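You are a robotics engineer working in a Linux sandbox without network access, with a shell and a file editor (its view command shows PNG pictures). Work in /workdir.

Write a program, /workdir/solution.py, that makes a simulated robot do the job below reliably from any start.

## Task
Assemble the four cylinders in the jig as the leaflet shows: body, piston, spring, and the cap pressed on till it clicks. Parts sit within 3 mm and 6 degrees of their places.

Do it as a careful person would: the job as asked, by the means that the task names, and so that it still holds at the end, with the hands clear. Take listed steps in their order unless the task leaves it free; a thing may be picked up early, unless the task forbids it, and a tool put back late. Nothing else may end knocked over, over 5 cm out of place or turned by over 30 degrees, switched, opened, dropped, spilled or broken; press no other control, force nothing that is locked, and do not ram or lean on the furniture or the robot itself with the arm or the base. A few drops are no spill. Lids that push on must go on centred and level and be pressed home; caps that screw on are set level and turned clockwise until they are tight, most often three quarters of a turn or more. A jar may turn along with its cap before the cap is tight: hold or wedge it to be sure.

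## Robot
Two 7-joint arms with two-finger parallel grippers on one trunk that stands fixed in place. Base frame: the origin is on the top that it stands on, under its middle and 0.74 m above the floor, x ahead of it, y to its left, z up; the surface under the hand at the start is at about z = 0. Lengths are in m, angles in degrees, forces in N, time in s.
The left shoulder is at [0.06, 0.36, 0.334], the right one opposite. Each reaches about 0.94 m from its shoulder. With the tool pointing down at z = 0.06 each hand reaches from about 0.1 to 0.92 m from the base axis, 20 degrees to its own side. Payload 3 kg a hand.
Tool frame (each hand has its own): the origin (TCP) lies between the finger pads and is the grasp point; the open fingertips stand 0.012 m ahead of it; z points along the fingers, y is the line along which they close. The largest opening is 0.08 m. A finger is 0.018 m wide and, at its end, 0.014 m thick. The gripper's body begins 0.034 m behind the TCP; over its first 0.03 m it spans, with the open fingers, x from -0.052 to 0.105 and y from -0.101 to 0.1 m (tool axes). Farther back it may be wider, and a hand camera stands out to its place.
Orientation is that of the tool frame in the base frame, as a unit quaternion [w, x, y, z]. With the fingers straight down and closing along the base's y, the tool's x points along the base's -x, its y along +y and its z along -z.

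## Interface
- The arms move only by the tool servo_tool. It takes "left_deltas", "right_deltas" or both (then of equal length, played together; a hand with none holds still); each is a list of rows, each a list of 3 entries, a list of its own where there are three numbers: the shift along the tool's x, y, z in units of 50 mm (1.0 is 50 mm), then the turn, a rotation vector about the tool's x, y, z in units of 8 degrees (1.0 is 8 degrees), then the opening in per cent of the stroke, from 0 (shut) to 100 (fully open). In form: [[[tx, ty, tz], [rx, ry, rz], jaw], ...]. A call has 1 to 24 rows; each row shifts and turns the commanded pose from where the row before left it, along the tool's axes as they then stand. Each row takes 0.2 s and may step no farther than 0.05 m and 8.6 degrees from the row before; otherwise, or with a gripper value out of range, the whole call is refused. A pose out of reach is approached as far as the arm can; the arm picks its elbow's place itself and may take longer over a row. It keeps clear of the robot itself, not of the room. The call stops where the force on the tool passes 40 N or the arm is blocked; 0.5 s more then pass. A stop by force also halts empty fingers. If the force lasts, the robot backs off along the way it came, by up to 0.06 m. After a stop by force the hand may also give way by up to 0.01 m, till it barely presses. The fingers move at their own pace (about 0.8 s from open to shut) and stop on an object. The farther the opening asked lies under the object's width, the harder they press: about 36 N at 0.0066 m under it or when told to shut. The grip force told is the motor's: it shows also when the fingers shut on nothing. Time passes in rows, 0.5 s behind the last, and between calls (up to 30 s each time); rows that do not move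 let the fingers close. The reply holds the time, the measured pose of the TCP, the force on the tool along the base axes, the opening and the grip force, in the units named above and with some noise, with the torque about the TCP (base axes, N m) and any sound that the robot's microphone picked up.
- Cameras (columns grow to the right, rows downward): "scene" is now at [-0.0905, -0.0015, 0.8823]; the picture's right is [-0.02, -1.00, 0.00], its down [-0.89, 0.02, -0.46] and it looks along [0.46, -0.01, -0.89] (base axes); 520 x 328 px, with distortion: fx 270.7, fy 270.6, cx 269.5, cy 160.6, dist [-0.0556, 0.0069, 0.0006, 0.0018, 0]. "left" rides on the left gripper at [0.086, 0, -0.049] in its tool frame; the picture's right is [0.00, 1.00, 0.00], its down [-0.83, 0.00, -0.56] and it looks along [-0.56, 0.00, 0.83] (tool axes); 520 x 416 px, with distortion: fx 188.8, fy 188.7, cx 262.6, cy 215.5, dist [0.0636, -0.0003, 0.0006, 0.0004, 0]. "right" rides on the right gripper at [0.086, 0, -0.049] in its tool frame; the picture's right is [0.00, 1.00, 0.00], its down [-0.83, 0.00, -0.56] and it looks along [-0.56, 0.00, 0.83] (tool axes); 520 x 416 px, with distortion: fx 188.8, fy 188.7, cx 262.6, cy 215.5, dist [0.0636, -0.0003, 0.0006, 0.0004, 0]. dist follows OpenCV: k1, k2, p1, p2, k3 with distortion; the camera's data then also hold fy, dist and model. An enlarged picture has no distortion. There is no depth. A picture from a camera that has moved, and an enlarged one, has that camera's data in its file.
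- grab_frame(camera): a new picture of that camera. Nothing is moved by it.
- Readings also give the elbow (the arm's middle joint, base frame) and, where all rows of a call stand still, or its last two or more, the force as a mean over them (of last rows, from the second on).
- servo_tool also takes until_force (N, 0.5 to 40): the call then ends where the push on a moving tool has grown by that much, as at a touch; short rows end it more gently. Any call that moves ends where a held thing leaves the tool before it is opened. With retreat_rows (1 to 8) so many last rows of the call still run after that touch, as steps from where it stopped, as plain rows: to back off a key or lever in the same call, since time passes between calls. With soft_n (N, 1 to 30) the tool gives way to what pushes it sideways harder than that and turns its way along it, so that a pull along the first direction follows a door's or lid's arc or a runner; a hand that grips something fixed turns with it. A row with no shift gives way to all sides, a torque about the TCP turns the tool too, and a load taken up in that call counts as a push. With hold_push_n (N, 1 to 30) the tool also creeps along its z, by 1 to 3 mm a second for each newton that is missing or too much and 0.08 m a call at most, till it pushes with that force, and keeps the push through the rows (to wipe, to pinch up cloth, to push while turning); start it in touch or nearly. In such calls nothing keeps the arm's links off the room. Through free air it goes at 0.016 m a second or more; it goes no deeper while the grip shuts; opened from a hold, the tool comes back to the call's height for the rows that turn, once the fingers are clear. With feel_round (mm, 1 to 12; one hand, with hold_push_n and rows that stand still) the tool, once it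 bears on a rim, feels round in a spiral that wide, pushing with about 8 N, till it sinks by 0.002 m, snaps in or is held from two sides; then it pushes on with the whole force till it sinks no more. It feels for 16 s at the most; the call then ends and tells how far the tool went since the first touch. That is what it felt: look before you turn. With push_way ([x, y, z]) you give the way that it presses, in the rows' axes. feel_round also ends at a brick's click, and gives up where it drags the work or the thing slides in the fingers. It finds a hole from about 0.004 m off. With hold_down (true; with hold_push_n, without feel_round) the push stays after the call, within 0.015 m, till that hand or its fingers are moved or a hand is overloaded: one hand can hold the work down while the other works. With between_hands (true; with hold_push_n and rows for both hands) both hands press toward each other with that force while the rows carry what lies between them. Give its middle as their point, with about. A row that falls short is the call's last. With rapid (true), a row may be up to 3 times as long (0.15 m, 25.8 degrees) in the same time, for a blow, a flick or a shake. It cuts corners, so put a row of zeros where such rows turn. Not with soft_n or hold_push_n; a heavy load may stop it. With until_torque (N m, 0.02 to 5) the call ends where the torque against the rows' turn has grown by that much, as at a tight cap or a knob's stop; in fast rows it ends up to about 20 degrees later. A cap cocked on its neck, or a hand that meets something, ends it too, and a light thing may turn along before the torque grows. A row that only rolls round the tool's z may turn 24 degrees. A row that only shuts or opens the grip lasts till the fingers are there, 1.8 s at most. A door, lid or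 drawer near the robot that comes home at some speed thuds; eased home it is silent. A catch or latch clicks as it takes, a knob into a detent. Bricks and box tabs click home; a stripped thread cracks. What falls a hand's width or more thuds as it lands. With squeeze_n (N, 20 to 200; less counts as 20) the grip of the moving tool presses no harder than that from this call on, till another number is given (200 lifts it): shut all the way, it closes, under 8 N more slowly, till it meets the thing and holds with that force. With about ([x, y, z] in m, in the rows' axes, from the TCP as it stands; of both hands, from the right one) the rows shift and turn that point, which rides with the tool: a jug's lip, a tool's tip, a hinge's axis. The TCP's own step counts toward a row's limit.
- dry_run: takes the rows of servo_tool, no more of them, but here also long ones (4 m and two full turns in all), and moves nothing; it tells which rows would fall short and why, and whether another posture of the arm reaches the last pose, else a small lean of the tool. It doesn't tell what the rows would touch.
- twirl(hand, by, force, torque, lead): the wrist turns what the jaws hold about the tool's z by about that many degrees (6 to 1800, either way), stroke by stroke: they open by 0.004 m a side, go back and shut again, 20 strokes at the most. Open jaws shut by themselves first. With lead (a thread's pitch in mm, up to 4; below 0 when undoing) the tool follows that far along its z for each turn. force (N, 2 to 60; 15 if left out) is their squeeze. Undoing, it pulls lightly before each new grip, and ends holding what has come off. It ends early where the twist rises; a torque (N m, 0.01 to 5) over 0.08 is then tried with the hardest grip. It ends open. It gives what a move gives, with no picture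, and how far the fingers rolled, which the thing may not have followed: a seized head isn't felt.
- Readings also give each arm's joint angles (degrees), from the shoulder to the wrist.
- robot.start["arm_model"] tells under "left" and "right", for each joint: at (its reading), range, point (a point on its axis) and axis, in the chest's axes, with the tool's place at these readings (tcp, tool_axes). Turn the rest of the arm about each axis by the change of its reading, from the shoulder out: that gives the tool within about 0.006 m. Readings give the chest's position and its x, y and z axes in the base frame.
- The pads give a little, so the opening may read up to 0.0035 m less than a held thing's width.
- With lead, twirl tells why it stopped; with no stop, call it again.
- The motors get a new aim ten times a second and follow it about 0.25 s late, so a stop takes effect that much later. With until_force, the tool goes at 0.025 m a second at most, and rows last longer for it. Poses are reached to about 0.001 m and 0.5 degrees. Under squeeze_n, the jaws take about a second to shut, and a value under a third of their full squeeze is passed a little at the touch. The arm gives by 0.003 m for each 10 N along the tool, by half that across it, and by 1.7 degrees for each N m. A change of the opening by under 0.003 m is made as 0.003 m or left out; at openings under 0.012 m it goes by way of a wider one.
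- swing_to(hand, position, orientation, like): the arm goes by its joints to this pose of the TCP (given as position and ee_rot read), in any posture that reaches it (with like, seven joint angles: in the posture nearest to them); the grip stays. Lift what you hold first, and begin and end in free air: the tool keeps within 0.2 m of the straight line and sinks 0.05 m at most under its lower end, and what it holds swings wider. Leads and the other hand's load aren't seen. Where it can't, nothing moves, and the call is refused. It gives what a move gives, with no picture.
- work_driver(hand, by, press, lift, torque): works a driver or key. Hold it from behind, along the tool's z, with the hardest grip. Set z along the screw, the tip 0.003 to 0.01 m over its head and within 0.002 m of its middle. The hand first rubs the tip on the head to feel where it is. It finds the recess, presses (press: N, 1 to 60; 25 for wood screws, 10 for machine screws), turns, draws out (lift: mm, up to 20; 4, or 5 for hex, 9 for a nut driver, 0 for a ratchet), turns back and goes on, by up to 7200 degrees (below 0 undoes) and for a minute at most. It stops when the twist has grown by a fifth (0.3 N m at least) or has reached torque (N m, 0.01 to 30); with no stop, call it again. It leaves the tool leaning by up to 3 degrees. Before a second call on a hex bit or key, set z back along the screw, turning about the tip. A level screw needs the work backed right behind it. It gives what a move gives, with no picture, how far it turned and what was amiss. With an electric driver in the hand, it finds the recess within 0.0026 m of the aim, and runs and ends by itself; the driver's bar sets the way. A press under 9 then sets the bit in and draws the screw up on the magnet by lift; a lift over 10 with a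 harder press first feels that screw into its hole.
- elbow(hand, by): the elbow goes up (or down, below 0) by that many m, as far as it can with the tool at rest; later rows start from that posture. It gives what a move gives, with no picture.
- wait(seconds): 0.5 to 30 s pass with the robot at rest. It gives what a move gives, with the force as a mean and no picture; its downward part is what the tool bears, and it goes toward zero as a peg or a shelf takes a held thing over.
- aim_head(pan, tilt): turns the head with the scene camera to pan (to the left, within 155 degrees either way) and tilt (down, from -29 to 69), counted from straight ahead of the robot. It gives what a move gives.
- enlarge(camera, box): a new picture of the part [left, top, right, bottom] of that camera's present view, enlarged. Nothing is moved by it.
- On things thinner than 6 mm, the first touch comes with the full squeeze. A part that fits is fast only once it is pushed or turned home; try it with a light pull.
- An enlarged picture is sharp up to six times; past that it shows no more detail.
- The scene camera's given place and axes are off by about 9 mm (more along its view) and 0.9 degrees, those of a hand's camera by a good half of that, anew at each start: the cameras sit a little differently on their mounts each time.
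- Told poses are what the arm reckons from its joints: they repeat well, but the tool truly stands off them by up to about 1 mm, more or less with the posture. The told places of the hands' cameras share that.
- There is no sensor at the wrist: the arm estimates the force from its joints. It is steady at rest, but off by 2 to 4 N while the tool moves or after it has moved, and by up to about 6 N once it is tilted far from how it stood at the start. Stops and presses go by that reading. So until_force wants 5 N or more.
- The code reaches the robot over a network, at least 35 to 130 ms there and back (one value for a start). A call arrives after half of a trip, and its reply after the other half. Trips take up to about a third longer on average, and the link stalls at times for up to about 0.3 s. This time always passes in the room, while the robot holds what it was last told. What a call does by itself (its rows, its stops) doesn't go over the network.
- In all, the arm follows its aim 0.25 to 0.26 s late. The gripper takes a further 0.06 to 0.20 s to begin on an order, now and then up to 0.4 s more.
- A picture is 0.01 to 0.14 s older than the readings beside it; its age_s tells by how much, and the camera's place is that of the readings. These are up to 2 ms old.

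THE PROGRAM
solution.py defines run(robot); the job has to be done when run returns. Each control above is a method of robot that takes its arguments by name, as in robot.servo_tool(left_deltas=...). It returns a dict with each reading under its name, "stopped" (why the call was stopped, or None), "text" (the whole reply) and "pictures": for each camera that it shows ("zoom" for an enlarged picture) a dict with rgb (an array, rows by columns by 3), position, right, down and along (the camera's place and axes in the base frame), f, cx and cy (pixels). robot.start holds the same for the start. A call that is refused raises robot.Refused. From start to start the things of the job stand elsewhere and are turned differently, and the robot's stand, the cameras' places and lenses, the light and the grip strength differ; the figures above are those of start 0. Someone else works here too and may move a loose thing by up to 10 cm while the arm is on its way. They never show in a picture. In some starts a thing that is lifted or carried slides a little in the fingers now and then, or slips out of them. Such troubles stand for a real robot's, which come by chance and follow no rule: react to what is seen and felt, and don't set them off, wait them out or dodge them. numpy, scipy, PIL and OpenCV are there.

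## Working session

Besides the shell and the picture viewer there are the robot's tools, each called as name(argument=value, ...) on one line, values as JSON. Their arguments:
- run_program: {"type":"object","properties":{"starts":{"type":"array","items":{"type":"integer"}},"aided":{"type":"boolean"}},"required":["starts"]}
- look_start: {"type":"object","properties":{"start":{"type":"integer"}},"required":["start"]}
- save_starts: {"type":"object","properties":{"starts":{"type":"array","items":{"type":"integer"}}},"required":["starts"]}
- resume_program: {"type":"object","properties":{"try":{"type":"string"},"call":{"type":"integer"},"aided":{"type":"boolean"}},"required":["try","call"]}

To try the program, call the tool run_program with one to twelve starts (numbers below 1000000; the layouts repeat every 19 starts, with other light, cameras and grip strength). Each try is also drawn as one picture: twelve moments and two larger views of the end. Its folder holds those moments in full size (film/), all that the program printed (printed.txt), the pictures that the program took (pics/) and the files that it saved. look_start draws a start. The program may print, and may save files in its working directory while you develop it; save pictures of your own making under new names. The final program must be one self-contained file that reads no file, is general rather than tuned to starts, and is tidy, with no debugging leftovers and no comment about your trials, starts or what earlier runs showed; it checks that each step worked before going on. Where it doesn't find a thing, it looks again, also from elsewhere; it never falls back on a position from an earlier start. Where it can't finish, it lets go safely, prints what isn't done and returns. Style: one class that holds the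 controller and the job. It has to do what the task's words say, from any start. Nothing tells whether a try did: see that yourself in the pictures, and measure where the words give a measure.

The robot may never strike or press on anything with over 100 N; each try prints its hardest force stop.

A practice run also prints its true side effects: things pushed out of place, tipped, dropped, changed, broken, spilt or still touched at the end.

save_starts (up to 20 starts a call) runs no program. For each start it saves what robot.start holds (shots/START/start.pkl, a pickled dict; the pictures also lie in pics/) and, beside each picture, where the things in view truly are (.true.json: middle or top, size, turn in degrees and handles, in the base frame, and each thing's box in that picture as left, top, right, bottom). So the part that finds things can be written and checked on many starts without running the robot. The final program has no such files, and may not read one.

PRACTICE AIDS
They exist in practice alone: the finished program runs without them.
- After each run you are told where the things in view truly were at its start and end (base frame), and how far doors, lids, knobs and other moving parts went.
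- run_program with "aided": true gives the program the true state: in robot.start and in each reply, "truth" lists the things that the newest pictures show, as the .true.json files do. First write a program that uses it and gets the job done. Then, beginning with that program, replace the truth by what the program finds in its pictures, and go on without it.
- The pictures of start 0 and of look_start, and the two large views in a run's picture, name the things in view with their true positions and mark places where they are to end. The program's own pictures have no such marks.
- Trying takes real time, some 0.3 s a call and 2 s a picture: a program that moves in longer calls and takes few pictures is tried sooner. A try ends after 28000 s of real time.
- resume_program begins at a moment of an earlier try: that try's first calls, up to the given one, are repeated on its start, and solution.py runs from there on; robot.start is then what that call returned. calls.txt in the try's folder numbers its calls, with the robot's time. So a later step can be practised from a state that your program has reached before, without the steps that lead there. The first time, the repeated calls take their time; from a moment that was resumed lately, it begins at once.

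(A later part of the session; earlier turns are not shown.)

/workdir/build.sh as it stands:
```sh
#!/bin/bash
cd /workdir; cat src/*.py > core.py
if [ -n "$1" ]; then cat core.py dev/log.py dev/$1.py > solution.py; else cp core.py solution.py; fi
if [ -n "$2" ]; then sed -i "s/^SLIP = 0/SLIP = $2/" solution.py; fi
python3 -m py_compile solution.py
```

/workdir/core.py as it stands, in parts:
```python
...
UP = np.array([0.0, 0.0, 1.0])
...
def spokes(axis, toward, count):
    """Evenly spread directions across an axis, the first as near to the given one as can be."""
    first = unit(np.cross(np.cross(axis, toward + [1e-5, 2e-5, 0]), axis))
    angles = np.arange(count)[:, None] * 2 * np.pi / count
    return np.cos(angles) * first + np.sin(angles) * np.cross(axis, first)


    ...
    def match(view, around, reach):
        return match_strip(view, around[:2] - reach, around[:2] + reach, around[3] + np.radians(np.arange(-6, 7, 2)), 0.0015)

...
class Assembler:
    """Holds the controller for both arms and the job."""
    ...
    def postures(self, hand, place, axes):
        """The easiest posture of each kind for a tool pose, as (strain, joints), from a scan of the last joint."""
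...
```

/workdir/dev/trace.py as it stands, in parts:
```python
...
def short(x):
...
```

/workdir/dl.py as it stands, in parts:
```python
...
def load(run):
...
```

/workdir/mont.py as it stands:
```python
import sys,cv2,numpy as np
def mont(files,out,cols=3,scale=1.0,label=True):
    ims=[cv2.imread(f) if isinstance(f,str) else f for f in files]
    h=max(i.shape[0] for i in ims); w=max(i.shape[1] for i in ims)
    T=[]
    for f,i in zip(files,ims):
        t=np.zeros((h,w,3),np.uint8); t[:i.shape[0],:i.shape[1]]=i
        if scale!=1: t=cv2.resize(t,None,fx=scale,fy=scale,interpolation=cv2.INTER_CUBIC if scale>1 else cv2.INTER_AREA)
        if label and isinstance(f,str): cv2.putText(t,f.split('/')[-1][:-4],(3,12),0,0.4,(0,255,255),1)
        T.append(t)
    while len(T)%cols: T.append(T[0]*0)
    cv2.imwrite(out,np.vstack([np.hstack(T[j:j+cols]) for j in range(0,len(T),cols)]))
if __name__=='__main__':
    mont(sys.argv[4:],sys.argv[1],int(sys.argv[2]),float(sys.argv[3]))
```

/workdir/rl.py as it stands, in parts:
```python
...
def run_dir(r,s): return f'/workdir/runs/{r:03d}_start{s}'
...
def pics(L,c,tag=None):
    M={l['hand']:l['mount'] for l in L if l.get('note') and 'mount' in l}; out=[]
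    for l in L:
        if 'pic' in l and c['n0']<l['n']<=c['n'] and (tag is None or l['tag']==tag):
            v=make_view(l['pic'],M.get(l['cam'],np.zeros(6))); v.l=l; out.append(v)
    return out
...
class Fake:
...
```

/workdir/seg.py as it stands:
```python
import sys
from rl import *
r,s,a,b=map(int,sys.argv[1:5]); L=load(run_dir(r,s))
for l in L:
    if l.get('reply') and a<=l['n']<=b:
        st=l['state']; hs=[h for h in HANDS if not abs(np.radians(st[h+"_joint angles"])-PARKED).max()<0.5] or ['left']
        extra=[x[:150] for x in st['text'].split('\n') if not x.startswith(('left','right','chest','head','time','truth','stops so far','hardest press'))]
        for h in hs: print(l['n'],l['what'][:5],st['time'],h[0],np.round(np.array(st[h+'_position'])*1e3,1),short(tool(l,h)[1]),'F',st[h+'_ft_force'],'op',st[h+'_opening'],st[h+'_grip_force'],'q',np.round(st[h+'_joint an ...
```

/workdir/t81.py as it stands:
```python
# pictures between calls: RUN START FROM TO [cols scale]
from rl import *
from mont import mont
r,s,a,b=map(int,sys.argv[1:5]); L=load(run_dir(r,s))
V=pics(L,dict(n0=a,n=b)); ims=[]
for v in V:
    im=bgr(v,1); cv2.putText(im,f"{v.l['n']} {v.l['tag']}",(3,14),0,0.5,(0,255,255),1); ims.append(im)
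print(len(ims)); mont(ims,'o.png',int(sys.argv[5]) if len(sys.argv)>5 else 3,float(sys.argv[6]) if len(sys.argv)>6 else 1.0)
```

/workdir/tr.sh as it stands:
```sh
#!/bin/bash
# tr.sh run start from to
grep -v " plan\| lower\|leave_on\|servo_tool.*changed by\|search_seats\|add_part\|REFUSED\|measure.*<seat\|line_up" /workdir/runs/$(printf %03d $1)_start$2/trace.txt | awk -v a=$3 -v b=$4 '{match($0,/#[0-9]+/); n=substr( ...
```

View /workdir/o.png

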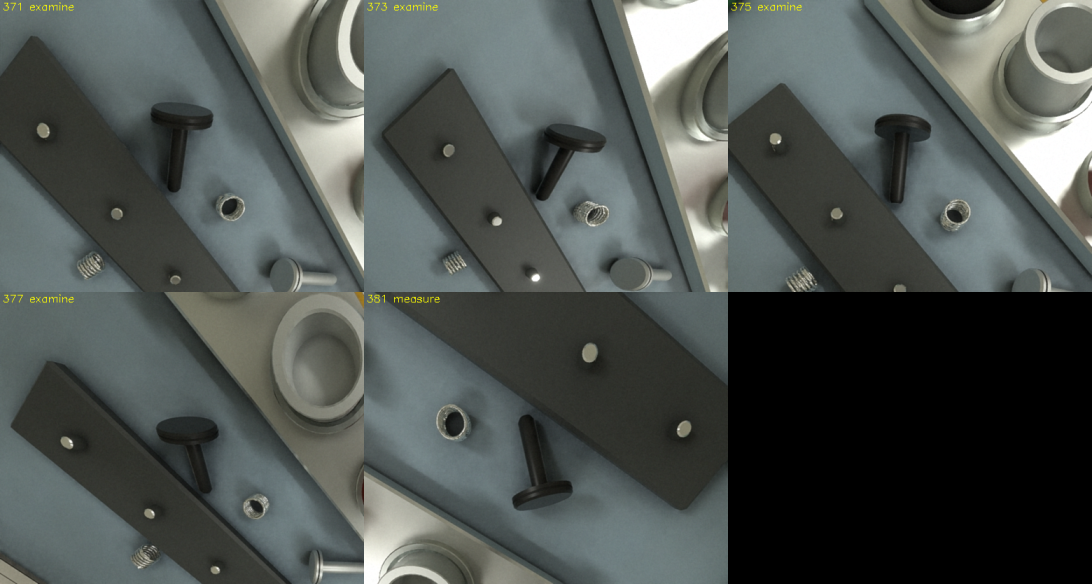

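```bash
cd /workdir && ./tr.sh 31 101 280 460 200 | grep -v search_lost | head -24; python3 t81.py 31 101 290 325 4 0.55
```

```text
#286-288 measure left -> [<black piston [220, -156, 4.6] UP>] | off truth [-0.2, 0.5, 0.1] tilt 0
#288-294 grip[ left, [220, -156, 44], R(yaw -75 tilt 15)] held <black piston [-10, -0.0, 38] ax[0.26, 0.0, -0.97]> holds True
#294-296 measure left -> [<red body [297, 115, 14] UP>] | off truth [-0.5, 0.4, -0.5] tilt 0
#294-301 insert[left, 1] -> True
#304-306 measure left -> [<black piston [372, -12, 14] ax[0.34, 0.89, -0.31]>] | off truth [0.5, 0.7, -0.3] tilt 108
#306-312 grip[ left, [383, 15, 19], R(yaw -111 tilt -20)] held None holds False
#327-335 examine[right, black piston, [397, -118, 15]] nothing
#335-343 examine[right, black piston, [373, -0.7, 15]] <black piston [373, -12, 14] ax[0.34, 0.88, -0.32]> | off truth [1.0, 0.6, -0.3] tilt 108
#343-345 measure right -> [<black piston [373, -13, 14] ax[0.34, 0.89, -0.32]>] | off truth [0.9, 0.1, -0.3] tilt 108
#345-351 grip[ right, [384, 15, 20], R(yaw 69 tilt 30)] held None holds False
#363-371 examine[right, black piston, [397, -116, 15]] nothing
#371-379 examine[right, black piston, [375, 1.3, 15]] <black piston [373, -12, 14] ax[0.34, 0.88, -0.32]> | off truth [1.0, 0.5, -0.6] tilt 108
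#379-383 measure right -> [<black piston [373, -13, 14] ax[0.33, 0.89, -0.32]>] | off truth [1.3, -0.5, -0.6] tilt 108
#383-389 grip[ right, [384, 14, 19], R(yaw -111 tilt -20)] held None holds False
#407-415 examine[right, black piston, [397, -120, 15]] nothing
#415-423 examine[right, black piston, [373, -0.7, 15]] <black piston [373, -12, 15] ax[0.34, 0.89, -0.32]> | off truth [1.0, 0.6, -0.2] tilt 108
#426-429 measure left -> [<black piston [372, -12, 15] ax[0.34, 0.89, -0.32]>] | off truth [0.4, 0.8, -0.2] tilt 108
#429-437 grip[ left, [383, 15, 19], R(yaw -111 tilt 15)] held None holds False
#451-459 examine[right, black piston, [397, -120, 15]] nothing
#459-467 examine[right, black piston, [373, -0.7, 15]] <black piston [375, -13, 14] ax[0.29, 0.9, -0.31]> | off truth [1.4, 1.1, -0.3] tilt 108
7
```

View /workdir/o.png

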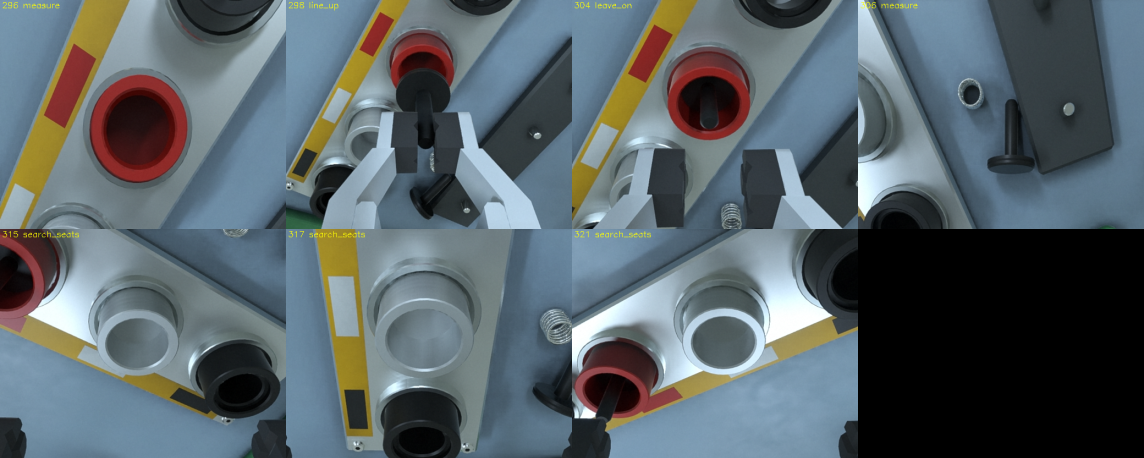

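```bash
cd /workdir && ./tr.sh 31 116 600 900 200 | grep -v search_lost | head -34; python3 t81.py 31 116 655 700 4 0.55
```

```text
#655-659 measure right -> [<spring [315, -139, 21] ax[-0.64, 0.77, 0.0]>] | off truth [13, -15, -8.0] tilt 0
#655-659 examine[right, spring, [299, -150, 15]] <spring [315, -139, 21] ax[-0.64, 0.77, 0.0]> | off truth [13, -15, -8.0] tilt 0
#661-665 measure left -> [<spring [296, -117, 14] UP>] | off truth [-1.3, 0.5, -8.0] tilt 0
#665-672 grip[ left, [296, -117, 34], R(yaw -60 tilt 30)] held None holds False
#679-681 measure left -> None
#679-681 examine[left, spring, [446, 92, 15]] nothing
#699-701 measure right -> [<spring [316, -138, 21] ax[-0.67, 0.74, 0.0]>] | off truth [13, -14, -8.0] tilt 0
#699-701 examine[right, spring, [309, -150, 15]] <spring [316, -138, 21] ax[-0.67, 0.74, 0.0]> | off truth [13, -14, -8.0] tilt 0
#701-703 measure right -> [<spring [297, -118, 14] UP>] | off truth [-0.7, 0.4, -8.0] tilt 0
#703-708 grip[ right, [297, -118, 34], R(yaw 60 tilt 30)] held None holds False
#718-720 measure left -> None
#718-720 examine[left, spring, [446, 92, 15]] nothing
#738-740 measure right -> [<spring [315, -139, 21] ax[-0.64, 0.77, 0.0]>] | off truth [13, -15, -8.0] tilt 0
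#738-740 examine[right, spring, [307, -150, 15]] <spring [315, -139, 21] ax[-0.64, 0.77, 0.0]> | off truth [13, -15, -8.0] tilt 0
#742-746 measure left -> [<spring [297, -117, 14] UP>] | off truth [-0.8, 0.1, -8.0] tilt 0
#746-753 grip[ left, [297, -117, 34], R(yaw -120 tilt 30)] held None holds False
#761-763 measure left -> None
#761-763 examine[left, spring, [446, 92, 15]] nothing
#781-783 measure right -> [<spring [316, -138, 21] ax[-0.67, 0.74, 0.0]>] | off truth [13, -15, -8.0] tilt 0
#781-783 examine[right, spring, [305, -150, 15]] <spring [316, -138, 21] ax[-0.67, 0.74, 0.0]> | off truth [13, -15, -8.0] tilt 0
#783-785 measure right -> [<spring [297, -117, 14] UP>] | off truth [-0.9, 0.2, -8.0] tilt 0
#785-790 grip[ right, [297, -117, 34], R(yaw 15 tilt 30)] held None holds False
#800-802 measure left -> None
#800-802 examine[left, spring, [446, 92, 15]] nothing
#820-822 measure right -> [<spring [316, -139, 21] ax[-0.64, 0.77, 0.0]>] | off truth [14, -15, -8.0] tilt 0
#820-822 examine[right, spring, [305, -150, 15]] <spring [316, -139, 21] ax[-0.64, 0.77, 0.0]> | off truth [14, -15, -8.0] tilt 0
#822-824 measure right -> [<spring [297, -117, 14] UP>] | off truth [-0.3, 0.3, -8.0] tilt 0
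#824-829 grip[ right, [297, -117, 34], R(yaw -15 tilt 30)] held None holds False
#839-841 measure left -> None
#839-841 examine[left, spring, [446, 92, 15]] nothing
#859-861 measure right -> [<spring [313, -140, 21] ax[-0.56, 0.83, 0.0]>] | off truth [11, -17, -8.0] tilt 0
#859-861 examine[right, spring, [305, -150, 15]] <spring [313, -140, 21] ax[-0.56, 0.83, 0.0]> | off truth [11, -17, -8.0] tilt 0
#863-867 measure left -> [<spring [297, -117, 14] UP>] | off truth [-0.6, 0.3, -8.0] tilt 0
#867-872 grip[ left, [297, -117, 33], R(yaw 120 tilt -20)] held None holds False
10
```

View /workdir/o.png

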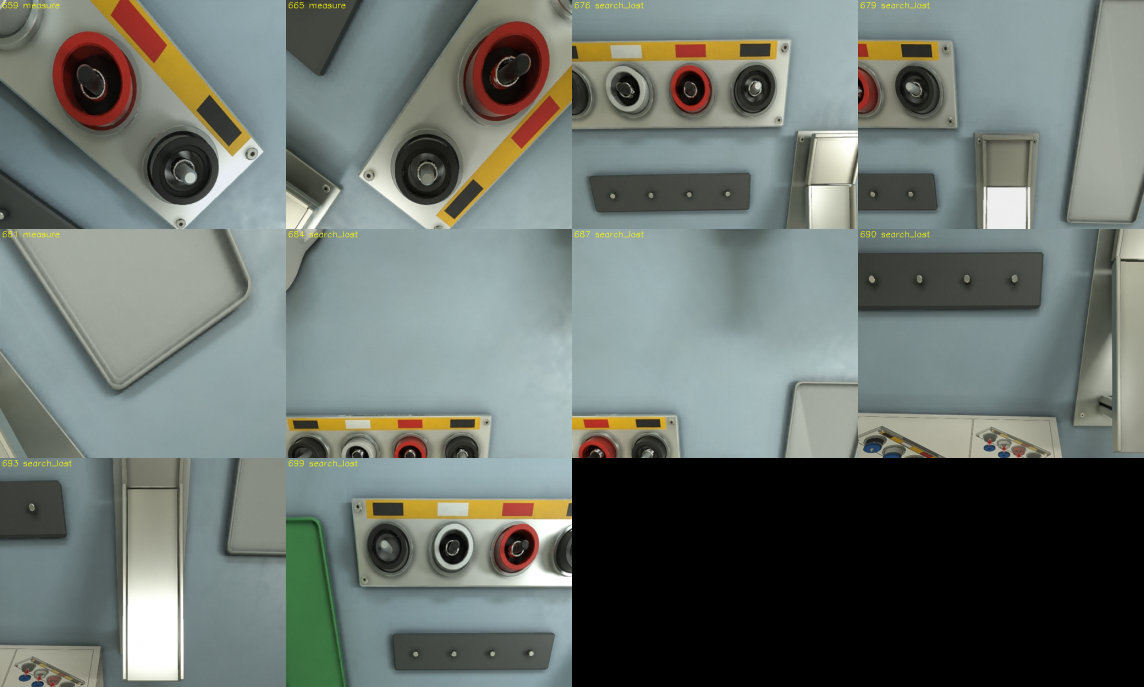

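```bash
cd /workdir && grep -v " plan\| lower\|servo_tool.*changed by\|REFUSED" runs/031_start116/trace.txt | awk '{match($0,/#[0-9]+/); n=substr($0,RSTART+1,RLENGTH-1)+0; if(n>=540&&n<=656)print}' | sed 's/cpu[0-9.]* //; s/ t=[0-9]*//; s/ax\[0.0, 0.0, 1.0\]/UP/g; s/, q\[[^]]*\]//; s/^ *//' | cut -c1-210 | tail -32; python3 t81.py 31 116 590 650 5 0.45
```

```text
#540-542 measure[right, [<spring [303.6, -150.9, 14.0] UP>], 0.0180, 40.6372] -> None
#540-542 examine[right, spring, [303.6, -150.9, 15.0]] -> None nothing
#572-652 search_all[] -> None missing ['spring']
#655-659 measure[right, [<spring [299.6, -150.9, 14.0] UP>], 0.0180, 41.1064] -> [<spring [315.7, -139.2, 21.0] ax[-0.64, 0.77, 0.0]>] | off truth [13.2, -15.8, -8.0] tilt 0
#655-659 examine[right, spring, [299.6, -150.9, 15.0]] -> None <spring [315.7, -139.2, 21.0] ax[-0.64, 0.77, 0.0]> | off truth [13.2, -15.8, -8.0] tilt 0
#652-659 search_lost[spring, [298.3, -321.7, 14.0]] -> None found
#572-701 add_part[3] -> None stacks [3, 3, 3, 2] clicked []
37
```

View /workdir/o.png

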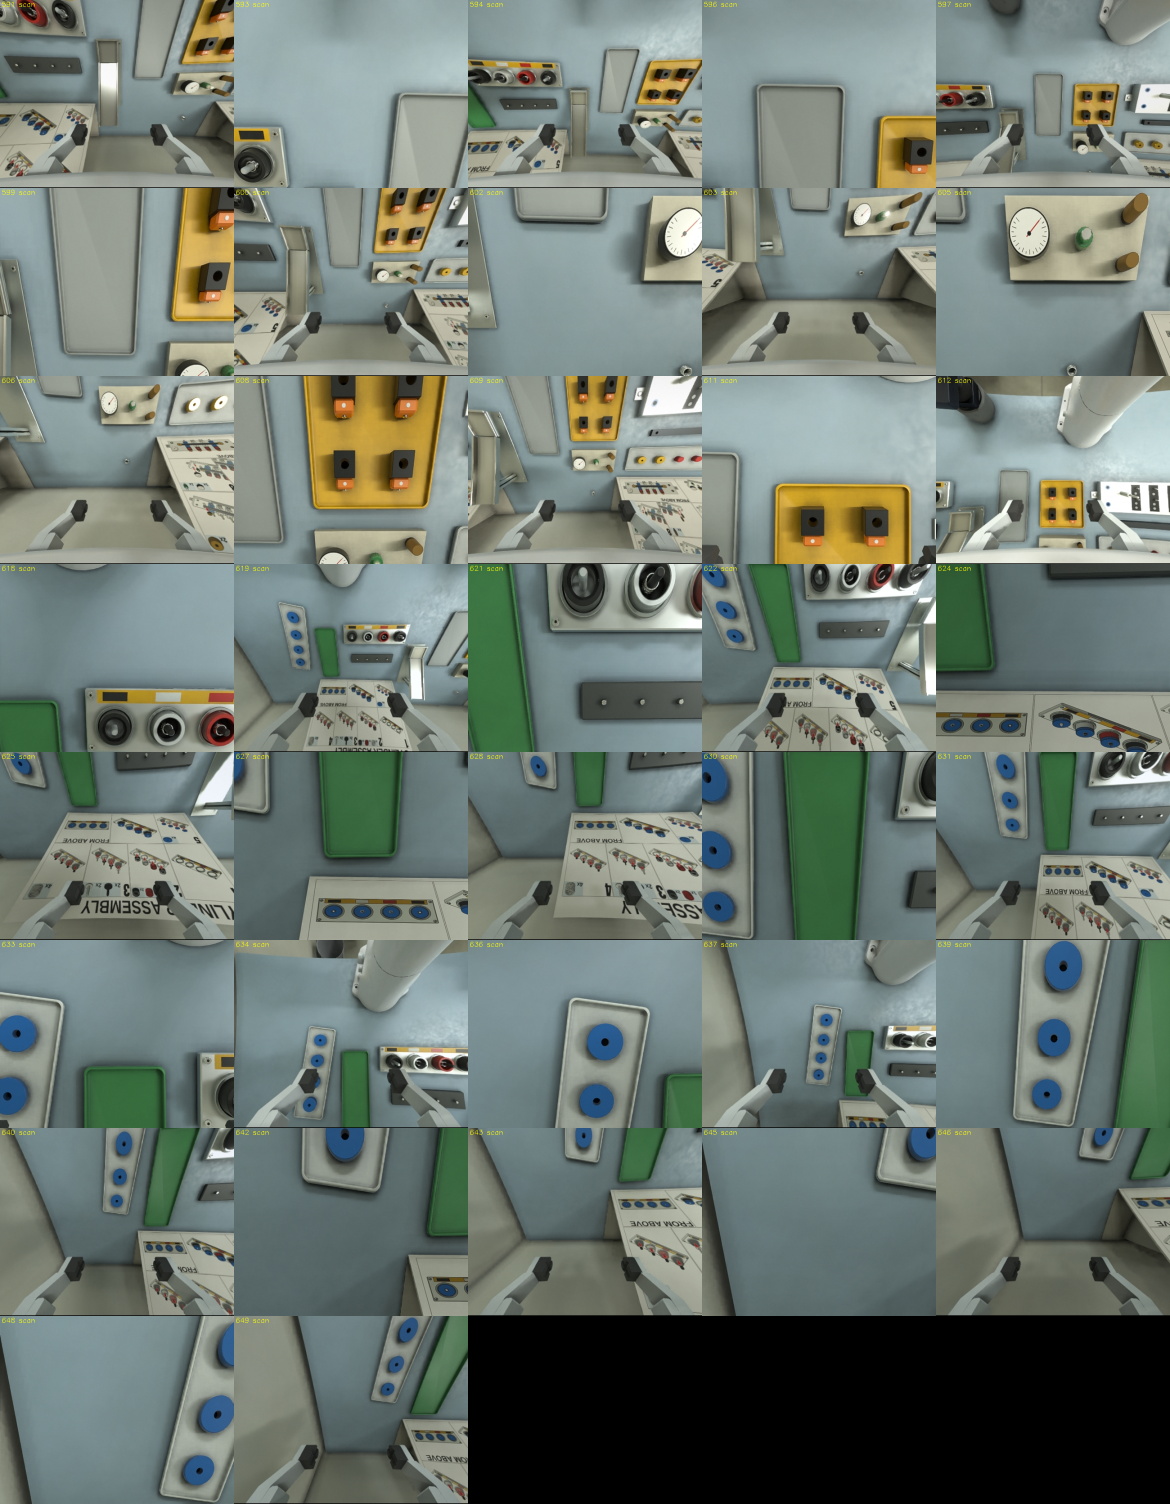

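```bash
cd /workdir && ls runs | sed 's/_start.*//' | uniq -c | tail -12; python3 - <<'E'
import glob,re,numpy as np,ast
rows=[]
for f in sorted(glob.glob('runs/0[23]*_start*/printed.txt')):
    for l in open(f):
        m=re.match(r'\s+slip #\d+ (.*?) (\w+) (\[.*?\])(?: -> (\[.*?\]) tilt (\S+))?',l)
        if m: rows.append((f[5:17],m[1],m[2],ast.literal_eval(m[3]),ast.literal_eval(m[4]) if m[4] else None,m[5]))
print(len(rows))
import collections
by=collections.defaultdict(list)
for r in rows:
    k=r[1].split()[-1]
    by[k].append((int(np.hypot(r[3][0]-r[4][0],r[3][1]-r[4][1])) if r[4] else -1,r[3][2],r[5]))
for k,v in by.items():
    print(k,len(v),sorted(x[0] for x in v)); print('   tilts',collections.Counter(int(round(float(x[2])/20)*20) for x in v if x[2]).most_common())
E
grep -l "left the tool" runs/0[12]*/trace.txt | head -30
```

```text
      1 019
      4 020
      4 021
      6 022
      6 023
      8 024
      8 025
      1 027
      8 028
      8 029
      8 030
      8 031
108
body 32 [1, 1, 1, 1, 2, 3, 5, 12, 22, 39, 49, 53, 56, 62, 66, 73, 74, 76, 82, 103, 107, 110, 111, 114, 120, 146, 153, 157, 168, 175, 187, 189]
   tilts [(0, 17), (80, 7), (20, 5), (180, 2), (100, 1)]
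piston 30 [0, 1, 1, 1, 1, 2, 2, 3, 9, 12, 19, 32, 38, 52, 70, 70, 70, 74, 74, 74, 75, 79, 93, 99, 102, 108, 109, 124, 170, 194]
   tilts [(0, 16), (100, 13), (120, 1)]
spring 24 [1, 1, 4, 9, 12, 25, 41, 41, 42, 42, 46, 53, 58, 69, 72, 72, 85, 88, 106, 114, 130, 130, 140, 218]
   tilts [(0, 14), (80, 8), (180, 2)]
cap 22 [-1, 0, 0, 1, 2, 6, 9, 11, 24, 26, 31, 45, 54, 58, 67, 71, 72, 76, 80, 109, 123, 126]
   tilts [(0, 9), (180, 7), (20, 3), (160, 1), (80, 1)]
runs/016_start7/trace.txt
runs/024_start8/trace.txt
runs/025_start21/trace.txt
runs/025_start27/trace.txt
runs/028_start34/trace.txt
runs/028_start56/trace.txt
runs/029_start101/trace.txt
runs/029_start107/trace.txt
```

```bash
cd /workdir && for f in runs/024_start8 runs/025_start21 runs/025_start27 runs/028_start34 runs/028_start56 runs/029_start101 runs/029_start107; do echo $f; grep "left the tool" $f/trace.txt | cut -c1-110; done; ./tr.sh 31 56 530 720 200 | grep -v search_lost | head -30
```

```text
runs/024_start8
  #1137 servo_tool t=1441.3 left p=[0.1797, -0.0005, 0.0346] F=[0.6, -1.3, 2.7] op=0.0191/0.0 q=[ 57.  17.   9
runs/025_start21
  #125 servo_tool t=150.6 right p=[0.3555, -0.3618, 0.6879] F=[-0.5, -0.4, -0.4] op=0.08/0.1 q=[-30. -34.  14.
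runs/025_start27
  #380 servo_tool t=535.5 right p=[0.2481, 0.1068, 0.0875] F=[0.2, -2.1, 0.2] op=0.0/23.1 q=[ 50.  23.  18. 12
runs/028_start34
  #240 servo_tool t=363.9 right p=[0.2985, 0.1145, 0.0705] F=[-3.5, 2.5, 1.8] op=0.0/22.6 q=[ 69.  36.  -5. 10
  #360 servo_tool t=510.0 right p=[0.3679, 0.1521, 0.1252] F=[-1.7, 0.8, -0.3] op=0.0/22.6 q=[ 66.  28.  -8. 1
runs/028_start56
  #121 servo_tool t=166.0 right p=[0.3685, 0.1806, 0.0949] F=[-0.1, 1.9, -1.0] op=0.0/23.8 q=[ 31.  37.  30. 1
  #263 servo_tool t=399.3 left p=[0.2978, -0.0527, 0.0708] F=[0.3, 0.1, 0.1] op=0.0/25.7 q=[ 75.  19. -13. 141
runs/029_start101
  #197 servo_tool t=276.3 right p=[0.3881, 0.3509, 0.1142] F=[-0.7, -0.2, 1.9] op=0.0/7.7 q=[69. 55. -4. 67. -
  #244 servo_tool t=353.4 left p=[0.4726, 0.5229, 0.0796] F=[0.0, 1.9, -1.1] op=0.0/24.6 q=[ 34.  21. -50. 150
runs/029_start107
  #124 servo_tool t=158.5 right p=[0.3674, 0.0797, 0.0888] F=[-0.5, 0.5, -0.8] op=0.0245/0.1 q=[ 49.  22.   5.
  #183 servo_tool t=249.0 left p=[0.2972, -0.0218, 0.093] F=[-1.9, 0.1, -0.3] op=0.0185/0.1 q=[ 51.  18.   6. 
  #394 servo_tool t=574.3 left p=[0.3874, -0.1646, 0.1273] F=[-1.9, 2.6, -0.3] op=0.0175/0.1 q=[ 36.  34.  24.
#542-545 measure left -> [<silver piston [351, -232, 4.0] UP>] | off truth [-0.4, 0.4, -0.5] tilt 0
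#545-551 grip[ left, [351, -232, 42], R(yaw 0 tilt 0)] held <silver piston [0.6, 0.1, 38] ax[0.0, -0.0, -1.0]> holds True
#551-553 measure left -> [<black body [297, -121, 14] UP>] | off truth [-0.2, 0.4, -0.5] tilt 0
#551-558 insert[left, 3] -> True
#561-565 measure left -> [<spring [164, -45, 0.0] UP>] | off truth [-0.0, 0.2, 0.0] tilt 0
#565-571 grip[ left, [164, -45, 16], R(yaw -75 tilt 30)] held <spring [-8.4, -0.0, 14] ax[0.5, 0.0, -0.87]> holds True
#571-573 measure[left, [<black body [297, 82, 14] UP>, <silver piston [297, 82, 17] UP>], 0.0060, -44927] -> [<black body [298, 82, 14] UP>, <silver piston [298, 82, 17] UP>] | off truth [0.2, -0.1, -
SLIP #575 spring travel [297, 84, 92]
#571-575 insert[left, 0] -> False
#679-682 measure left -> [<spring [501, 69, 0.0] UP>] | off truth [-0.2, -0.1, 0.0] tilt 0
#682-688 grip[ left, [496, 65, 16], R(yaw -140 tilt 42)] held <spring [-5.6, 0.0, 17] ax[0.67, -0.0, -0.74]> holds True
#688-690 measure[left, [<black body [298, 82, 14] UP>, <silver piston [298, 82, 17] UP>], 0.0060, -135402] -> [<black body [298, 82, 14] UP>, <silver piston [298, 82, 17] UP>] | off truth [-0.0, -0.4,
#688-722 insert[left, 0] -> False
```

```bash
cd /workdir && grep -v " plan\|REFUSED" runs/031_start56/trace.txt | awk '{match($0,/#[0-9]+/); n=substr($0,RSTART+1,RLENGTH-1)+0; if(n>=575&&n<=900)print}' | sed 's/cpu[0-9.]* //; s/ t=[0-9]*//; s/ax\[0.0, 0.0, 1.0\]/UP/g; s/, q\[[^]]*\]//; s/^ *//' | grep -v "line_up\|servo_tool" | cut -c1-170 | head -42; python3 - <<'E'
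from rl import *
from mont import mont
L=load(run_dir(31,56)); V=pics(L,dict(n0=571,n=592))+pics(L,dict(n0=688,n=696))
ims=[]
for v in V:
    im=bgr(v,1); cv2.putText(im,f"{v.l['n']} {v.l['tag']}",(3,14),0,0.5,(0,255,255),1); ims.append(im)
mont(ims[:9],'o.png',3,0.7)
E
```

```text
SLIP #575 spring travel [297, 84, 92]
#575-592 search_seats[left, spring, [297.4, 83.5, 92.4]] -> None stacks [2, 2, 2, 2] clicked []
#592-678 search_lost[spring, [297.4, 83.5, 92.4]] -> None NOT FOUND
#679-682 measure[left, [<spring [501.8, 70.1, 0.0] UP>], 0.0180, -140.0000] -> [<spring [501.8, 69.9, 0.0] UP>] | off truth [-0.2, -0.1, 0.0] tilt 0
#684-686 lower -> 0.0004 F=[1.4, 1.6, 0.7]
#682-688 grip[<spring [501.8, 69.9, 0.0] UP>, left, [496.5, 65.4, 16.4], R(yaw -140 tilt 42)] -> None held <spring [-5.6, 0.0, 17.6] ax[0.67, -0.0, -0.74]> holds True
#678-688 pick[<spring [501.8, 70.1, 0.0] UP>, 0] -> left held <spring [-5.6, 0.0, 17.6] ax[0.67, -0.0, -0.74]> holds True
#688-690 measure[left, [<black body [298.2, 82.9, 14.0] UP>, <silver piston [298.2, 82.9, 17.0] UP>], 0.0060, -135.0402] -> [<black body [298.0, 82.6, 14.0] UP>, <silver 
#693-695 lower -> 0.0104 F=[0.7, -0.9, 1.1]
#698-699 lower -> 0.0097 F=[1.2, -0.1, 2.3]
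#702-703 lower -> 0.0108 F=[2.1, 0.2, 3.2]
#706-707 lower -> 0.0161 F=[1.0, -0.4, 2.2]
#710-712 lower -> 0.0107 F=[1.9, 1.4, 3.6]
#715-716 lower -> 0.0111 F=[2.1, 1.1, 2.1]
#719-720 lower -> 0.0107 F=[2.3, 0.4, 1.0]
#688-722 insert[left, 0] -> False
#723-725 lower -> 0.0004 F=[0.8, -1.4, 1.2]
#722-727 put_down[left] -> None held <spring [-5.6, 1.4, 17.6] ax[0.67, -0.0, -0.74]> tilt 42 lean 0 at [159.7, -0.0, 16.8]
#727-728 search_seats[left, spring, [159.7, -0.0, 16.8]] -> None stacks [2, 2, 2, 2] clicked []
#731-733 measure[left, [<spring [156.3, 7.1, 0.0] UP>], 0.0180, -74.7379] -> [<spring [155.7, 6.5, 0.0] UP>] | off truth [-0.3, 0.5, 0.0] tilt 0
#731-733 examine[left, spring, [156.3, 7.1, 15.0]] -> None <spring [155.7, 6.5, 0.0] UP> | off truth [-0.3, 0.5, 0.0] tilt 0
#728-733 search_lost[spring, [159.7, -0.0, 16.8]] -> None found
#678-733 add_part[0] -> None stacks [2, 2, 2, 2] clicked []
#733-735 measure[left, [<spring [155.7, 6.5, 0.0] UP>], 0.0180, -135.0000] -> [<spring [155.5, 7.1, 0.0] UP>] | off truth [-0.5, 1.1, 0.0] tilt 0
#739-741 lower -> 0.0004 F=[1.8, 0.6, 0.9]
#735-743 grip[<spring [155.5, 7.1, 0.0] UP>, left, [155.5, 7.1, 14.9], R(yaw -135 tilt -10)] -> None held <spring [3.0, 0.0, 15.0] ax[-0.17, -0.0, -0.99]> holds True
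#733-743 pick[<spring [155.7, 6.5, 0.0] UP>, 0] -> left held <spring [3.0, 0.0, 15.0] ax[-0.17, -0.0, -0.99]> holds True
#743-747 measure[left, [<black body [298.0, 82.6, 14.0] UP>, <silver piston [298.0, 82.6, 17.0] UP>], 0.0060, 120.0086] -> [<black body [298.2, 81.5, 14.0] UP>, <silver p
#752-754 lower -> 0.0011 F=[-1.5, 3.0, 5.4]
#743-754 insert[left, 0] -> True
#754-757 leave_on[left, 0] -> None
#733-757 add_part[0] -> None stacks [3, 2, 2, 2] clicked []
#757-761 measure[left, [<spring [349.2, -123.6, 0.0] UP>], 0.0180, -0.0000] -> [<spring [349.9, -123.0, 0.0] UP>] | off truth [-0.1, 1.0, 0.0] tilt 0
#763-765 lower -> -0.0011 F=[1.5, 1.2, -0.7]
#761-767 grip[<spring [349.9, -123.0, 0.0] UP>, left, [349.9, -123.0, 14.9], R(yaw 0 tilt -10)] -> None held <spring [3.0, 0.0, 13.5] ax[-0.17, 0.0, -0.98]> holds True
#757-767 pick[<spring [349.2, -123.6, 0.0] UP>, 1] -> left held <spring [3.0, 0.0, 13.5] ax[-0.17, 0.0, -0.98]> holds True
#767-769 measure[left, [<red body [298.1, 13.9, 14.0] UP>, <black piston [298.1, 13.9, 17.0] UP>], 0.0060, -45.0000] -> [<red body [297.9, 13.8, 14.0] UP>, <black piston 
#772-774 lower -> -0.0004 F=[0.8, 0.4, 0.8]
#767-774 insert[left, 1] -> True
#774-777 leave_on[left, 1] -> None
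#757-777 add_part[1] -> None stacks [3, 3, 2, 2] clicked []
#777-779 measure[left, [<spring [374.0, 250.2, 11.0] ax[-0.21, 0.98, 0.0]>], 0.0180, -77.9989] -> [<spring [372.9, 248.7, 11.0] ax[-0.21, 0.98, 0.0]>] | off truth [-1.5, 
```

View /workdir/o.png

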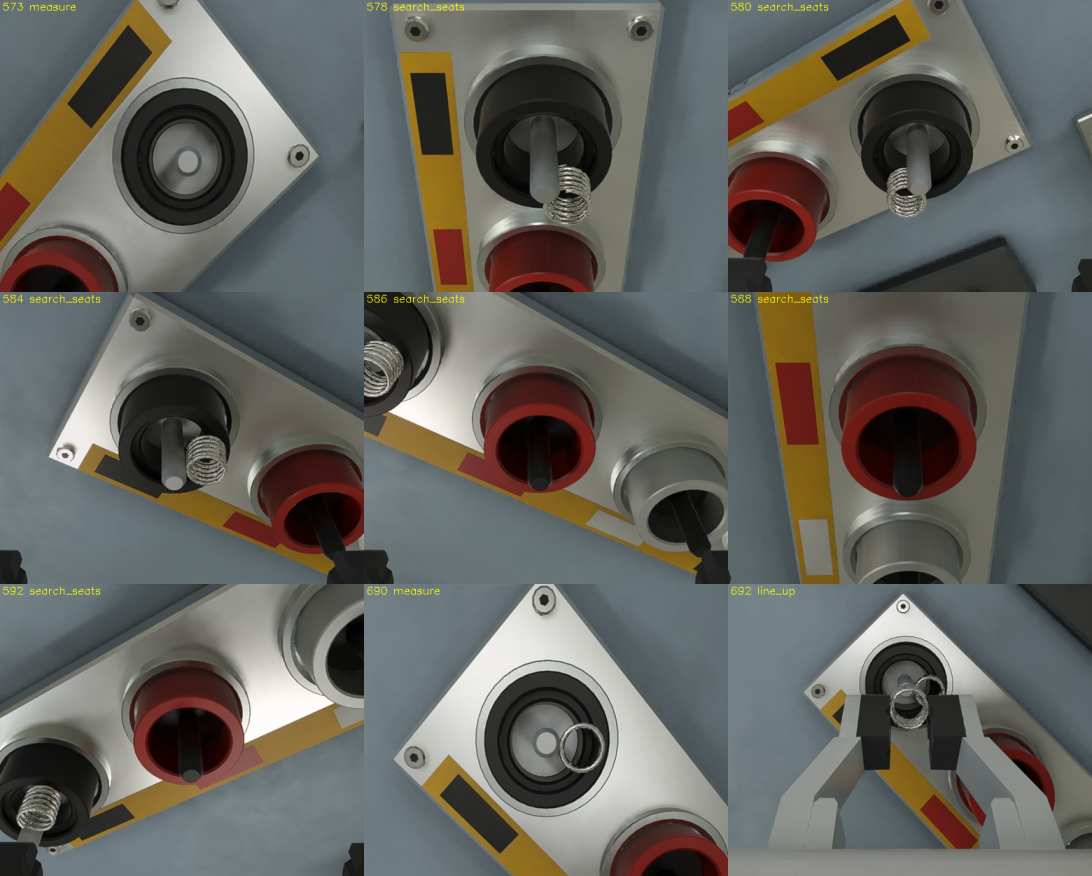

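```bash
cd /workdir && ./tr.sh 31 56 1925 2090 190 | grep -v search_lost | head -20; python3 seg.py 31 56 1980 1987 | cut -c1-150; python3 t81.py 31 56 1965 1982 3 0.6
```

```text
#1926-1928 measure[right, [<red body [297, 13, 14] UP>, <black piston [297, 13, 17] UP>], 0.0060, 14481] -> [<red body [298, 13, 14] UP>, <black piston [298, 13, 17] UP>] | off truth [0.2, 0
#1926-1933 insert[right, 1] -> True
#1937-1939 measure right -> [<cap [297, 15, 37] UP>] | off truth [-0.2, -0.0, 0.0] tilt 0
#1936-1949 press[1] stacks [3, 4, 3, 2] clicked [1]
#1949-1951 measure right -> [<cap [468, -371, 4.8] UP>] | off truth [-0.5, -0.8, 0.8] tilt 0
#1951-1957 grip[ right, [468, -371, 21], R(yaw -45 tilt 0)] held <cap [0.8, 0.0, 16] ax[-0.0, -0.0, -1.0]> holds True
#1957-1959 measure[right, [<silver body [298, -53, 14] UP>, <black piston [298, -53, 17] UP>], 0.0060, 0.0003] -> [<silver body [298, -54, 14] UP>, <black piston [298, -54, 17] UP>] | off tr
#1960 servo_tool.4 right p=[0.2998, -0.0542, 0.0928] F=[0.6, 1.5, 1.7] op=0.0455/0.1 q=[ 50.   5.   2. 158.  -1.  17.  53.] stop=None ['heard: thud']
SLIP #1961 cap travel [300, -54, 93]
#1957-1961 insert[right, 2] -> False
#1966-1966 travel[right, [299, -54, 100], R(yaw -60 tilt -0)] -> False
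#1966-1966 travel[right, [299, -54, 100], R(yaw -60 tilt -0)] -> False
#1969-1977 examine[right, cap, [364, -57, 15]] <cap [367, -54, -0.3] ax[0.0, -0.0, 1.0]> | off truth [0.1, -0.1, -0.3] tilt 0
#1977-1979 measure right -> [<cap [367, -54, -0.3] ax[0.0, -0.0, 1.0]>] | off truth [0.0, -0.2, -0.3] tilt 0
#1979-1987 grip[ right, [367, -54, 19], R(yaw 27 tilt 30)] held None holds False
#1999-2007 examine[right, cap, [358, -65, 15]] <cap [353, -63, -0.2] ax[0.01, -0.0, 1.0]> | off truth [-0.3, 0.5, -0.2] tilt 0
#2010-2013 measure left -> [<cap [353, -63, -0.2] ax[0.01, -0.0, 1.0]>] | off truth [-0.4, 0.8, -0.2] tilt 0
#2013-2021 grip[ left, [353, -63, 20], R(yaw -2 tilt 0)] held None holds False
#2037-2045 examine[right, cap, [358, -65, 15]] <cap [353, -63, -0.0] ax[0.01, 0.0, 1.0]>
#2045-2049 measure right -> [<cap [353, -63, -0.0] ax[0.01, 0.0, 1.0]>]
1980 servo 2811.9 r [436.9 -17.7 104.4] R(yaw 27 tilt 8) F [-2.0, 0.2, -1.2] op 0.0531 0.1 q [ 43  19  -1 130   4  39  12]
1981 servo 2813.2 r [375.  -50.4  55.1] R(yaw 27 tilt 30) F [1.2, 0.2, -1.4] op 0.0531 0.0 q [ 40  26   2 126   8  56   8]
1982 servo 2814.8 r [375.3 -50.5  34.7] R(yaw 27 tilt 30) F [-0.4, -0.6, -1.1] op 0.0531 0.1 q [ 40  30   2 125   8  55   8]
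1983 servo 2818.1 r [370.3 -52.6  24.5] R(yaw 27 tilt 30) F [1.3, 0.0, -0.7] op 0.0531 0.1 q [ 41  30   2 126   8  53   9] stopped in row 13 (right ha
1984 servo 2819.0 r [370.3 -52.8  25.6] R(yaw 27 tilt 30) F [0.7, -0.4, -2.8] op 0.0531 0.0 q [ 40  30   2 126   8  53   9]
1985 servo 2821.0 r [370.6 -52.8  25.9] R(yaw 27 tilt 30) F [1.0, -0.4, -2.8] op 0.0 25.1 q [ 40  30   2 126   8  53   9]
1986 servo 2822.4 r [370.6 -52.8  25.8] R(yaw 27 tilt 30) F [0.1, -0.7, -3.4] op 0.0119 0.1 q [ 40  30   2 126   8  53   9]
1987 servo 2824.0 r [381.5 -47.7  61.1] R(yaw 27 tilt 30) F [-0.1, 0.1, -3.9] op 0.0119 0.0 q [ 40  26   2 125   8  58   8]
7
```

View /workdir/o.png

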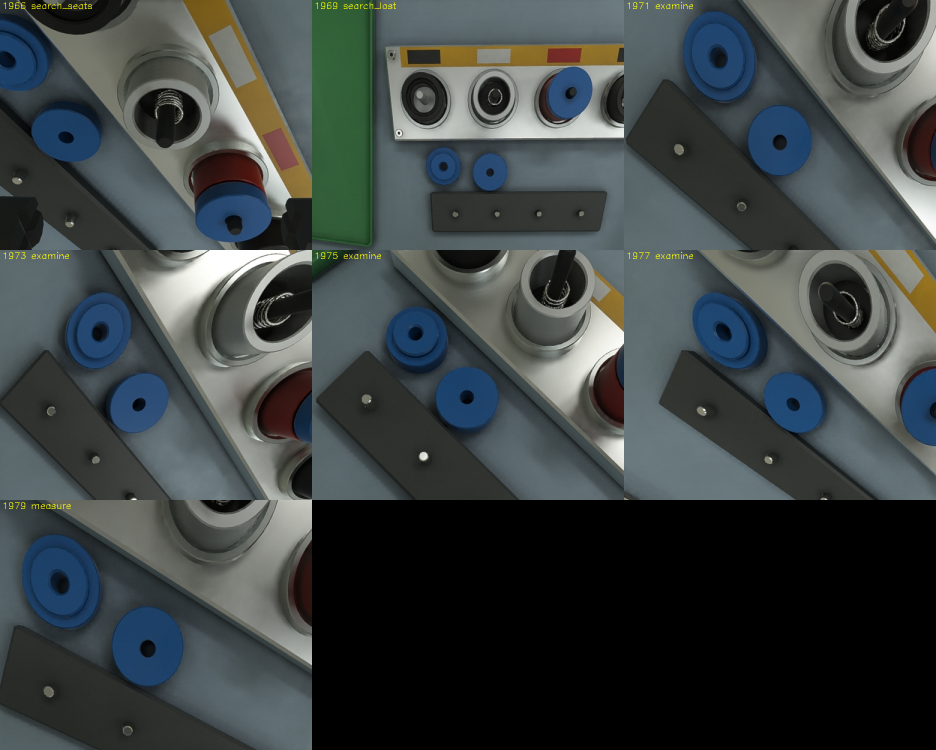

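```bash
cd /workdir && grep -n "def finger_skin" -A12 src/10_geom.py; grep -n "def tool_axes" -A6 src/10_geom.py; grep -n "def look_down" -A14 src/*.py; ./build.sh trace 2; cat > t90.py <<'E'
from rl import *
a=Assembler(Fake(0))
for P in [(0.35,0,0.25),(0.45,0,0.25),(0.55,0,0.25),(0.35,0,0.35),(0.45,0,0.35),(0.55,0,0.35),(0.45,0,0.45)]:
    for h,sg in (('left',-1),('right',1)):
        z=np.array([0,sg,0.]); out=[]
        for x in spokes(z,UP,12):
            ax=np.c_[x,np.cross(z,x),z]; p=a.postures(h,np.array(P),ax)
            out.append(f'{p[0][0]:4.1f}' if p else '  - ')
        print(P,h[0],*out)
z=np.array([0,-1,0.])
for x in spokes(z,UP,4):
    print(x.round(1),[(round(s,1),short(q)) for s,q in a.postures('left',np.array([0.45,0,0.3]),np.c_[x,np.cross(z,x),z])])
E
python3 t90.py
```

```text
161:def finger_skin(opening, widest=0.0):
162-    """Points on both fingers in the tool frame, or on the room that they take on their way in from a wider opening."""
163-    inner, outer = opening / 2, max(opening, widest) / 2
164-    finger = np.vstack([box_skin((-0.009, inner, -0.008), (0.009, outer + 0.014, 0.012), 0.004),
165-                        box_skin((-0.011, inner + 0.006, -0.034), (0.011, outer + 0.024, -0.016), 0.006)])
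166-    return np.vstack([finger, finger * [1, -1, 1]])
167-
168-
169-def map_cells(points):
170-    cells = np.clip(np.rint((points[..., :2] - MAP_CORNER) / MAP_CELL).astype(int), 0, np.array(MAP_SHAPE) - 1)
171-    return cells[..., 0], cells[..., 1]
172-
173-
28:def tool_axes(yaw, tilt=0.0):
29-    """Fingers down with the camera looking toward yaw; a tilt above 0 raises the camera's side."""
30-    return turned(UP * np.radians(yaw)) @ np.diag([-1.0, 1.0, -1.0]) @ turned([0, np.radians(tilt), 0])
31-
32-
33-def make_view(picture, mount=np.zeros(6)):
34-    """A picture with its camera model; mount is the camera's true place in its told frame."""
src/40_calib.py:20:    def look_down(self, hand, point, height, yaw, like=None, upward=UP):
src/40_calib.py-21-        """Brings a hand's camera over a point, straight or aslant, or as nearly so as the arm and the things around allow."""
src/40_calib.py-22-        outward = azimuth(self.outward(hand, point))
src/40_calib.py-23-        slants = [np.zeros(3), 0.8 * heading(outward)]
src/40_calib.py-24-        slants += [slant * heading(outward + way) for slant in (0.2, 0.45) for way in range(0, 360, 90)]
src/40_calib.py-25-        options = []
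src/40_calib.py-26-        for turn, tilt, slant, more in itertools.product((0, -45, 45, -100, 100, 180), (8, 22, 36), slants, (0, 0.05, 0.11)):
src/40_calib.py-27-            axes, eye = tool_axes(yaw + turn, tilt), point + (upward + slant) * (height + more)
src/40_calib.py-28-            place, sight = eye - axes @ CAMERA_ON_TOOL, np.linspace(point + UP * 0.04, eye, 30)
src/40_calib.py-29-            column, row = project(self.lens_at(hand, place, axes), point) / self.lens[hand].rgb.shape[1::-1]
src/40_calib.py-30-            hidden = np.mean(sight[:, 2] < self.bench[map_cells(sight)] - 0.015)
src/40_calib.py-31-            if 0.17 < row < 0.6:
src/40_calib.py-32-                cost = abs(turn) / 60 + tilt / 60 + 5 * np.linalg.norm(slant) + 8 * more + abs(column - 0.5) + 12 * hidden
src/40_calib.py-33-                options.append((cost, hand, place, axes))
src/40_calib.py-34-        return self.go_to_best(options, 0.015, like)
(0.35, 0, 0.25) l  2.3  1.1  2.0  1.2  1.8  1.4  1.5  2.0  2.2  2.2  2.0  1.1
(0.35, 0, 0.25) r  2.3  1.1  2.0  2.2  2.2  2.0  1.5  1.4  1.8  1.2  2.0  1.1
(0.45, 0, 0.25) l  0.9  0.8  0.9  0.8  0.9  0.8  0.8  0.8  3.9  3.9  0.8  0.8
(0.45, 0, 0.25) r  0.9  0.8  0.8  3.9  3.9  0.8  0.8  0.8  0.9  0.8  0.9  0.8
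(0.55, 0, 0.25) l  0.7  0.7  0.7  0.7  0.7  0.7  0.7  0.7  3.3   -   0.7  0.8
(0.55, 0, 0.25) r  0.7  0.8  0.7   -   3.3  0.7  0.7  0.7  0.7  0.7  0.7  0.7
(0.35, 0, 0.35) l  1.1  1.1  1.1  1.1  1.1  1.1  1.1  1.1  3.2  3.1  1.1  1.1
(0.35, 0, 0.35) r  1.1  1.1  1.1  3.1  3.2  1.1  1.1  1.1  1.1  1.1  1.1  1.1
(0.45, 0, 0.35) l  0.8  1.0  0.7  1.2  0.7  1.2  0.7  1.0  3.1  3.7  1.1  0.9
(0.45, 0, 0.35) r  0.8  0.9  1.1  3.7  3.1  1.0  0.7  1.2  0.7  1.2  0.7  1.0
(0.55, 0, 0.35) l  0.8  0.7  0.9  0.7  1.0  0.7  1.0  0.7  1.9  3.6  1.1  0.8
(0.55, 0, 0.35) r  0.8  0.8  1.1  3.6  1.9  0.7  1.0  0.7  1.0  0.7  0.9  0.7
(0.45, 0, 0.45) l  0.7  0.7  0.7  0.7  0.7  0.7  0.7  0.7  0.8  2.3  2.6  0.7
(0.45, 0, 0.45) r  0.7  0.7  2.6  2.3  0.8  0.7  0.7  0.7  0.7  0.7  0.7  0.7
[0. 0. 1.] [(0.8, 'q[18, 2, 6, 144, 110, 77, 32]'), (3.5, 'q[121, -84, -86, 147, 53, 3, 44]'), (4.0, 'q[-47, 82, 74, 123, -133, -23, -142]')]
[-1.  0.  0.] [(1.8, 'q[72, 3, -49, 144, 111, 79, -58]'), (3.5, 'q[121, -84, -86, 147, 54, 4, -47]')]
[-0.  0. -1.] [(1.7, 'q[-23, 3, 47, 144, 109, 75, -149]'), (3.5, 'q[121, -84, -86, 147, 53, 4, -137]'), (4.0, 'q[-47, 82, 73, 124, -132, -23, 37]')]
[ 1. -0. -0.] [(4.0, 'q[-47, 82, 73, 124, -132, -23, -53]'), (5.9, 'q[-60, 91, 89, 151, 18, -1, -199]')]
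```

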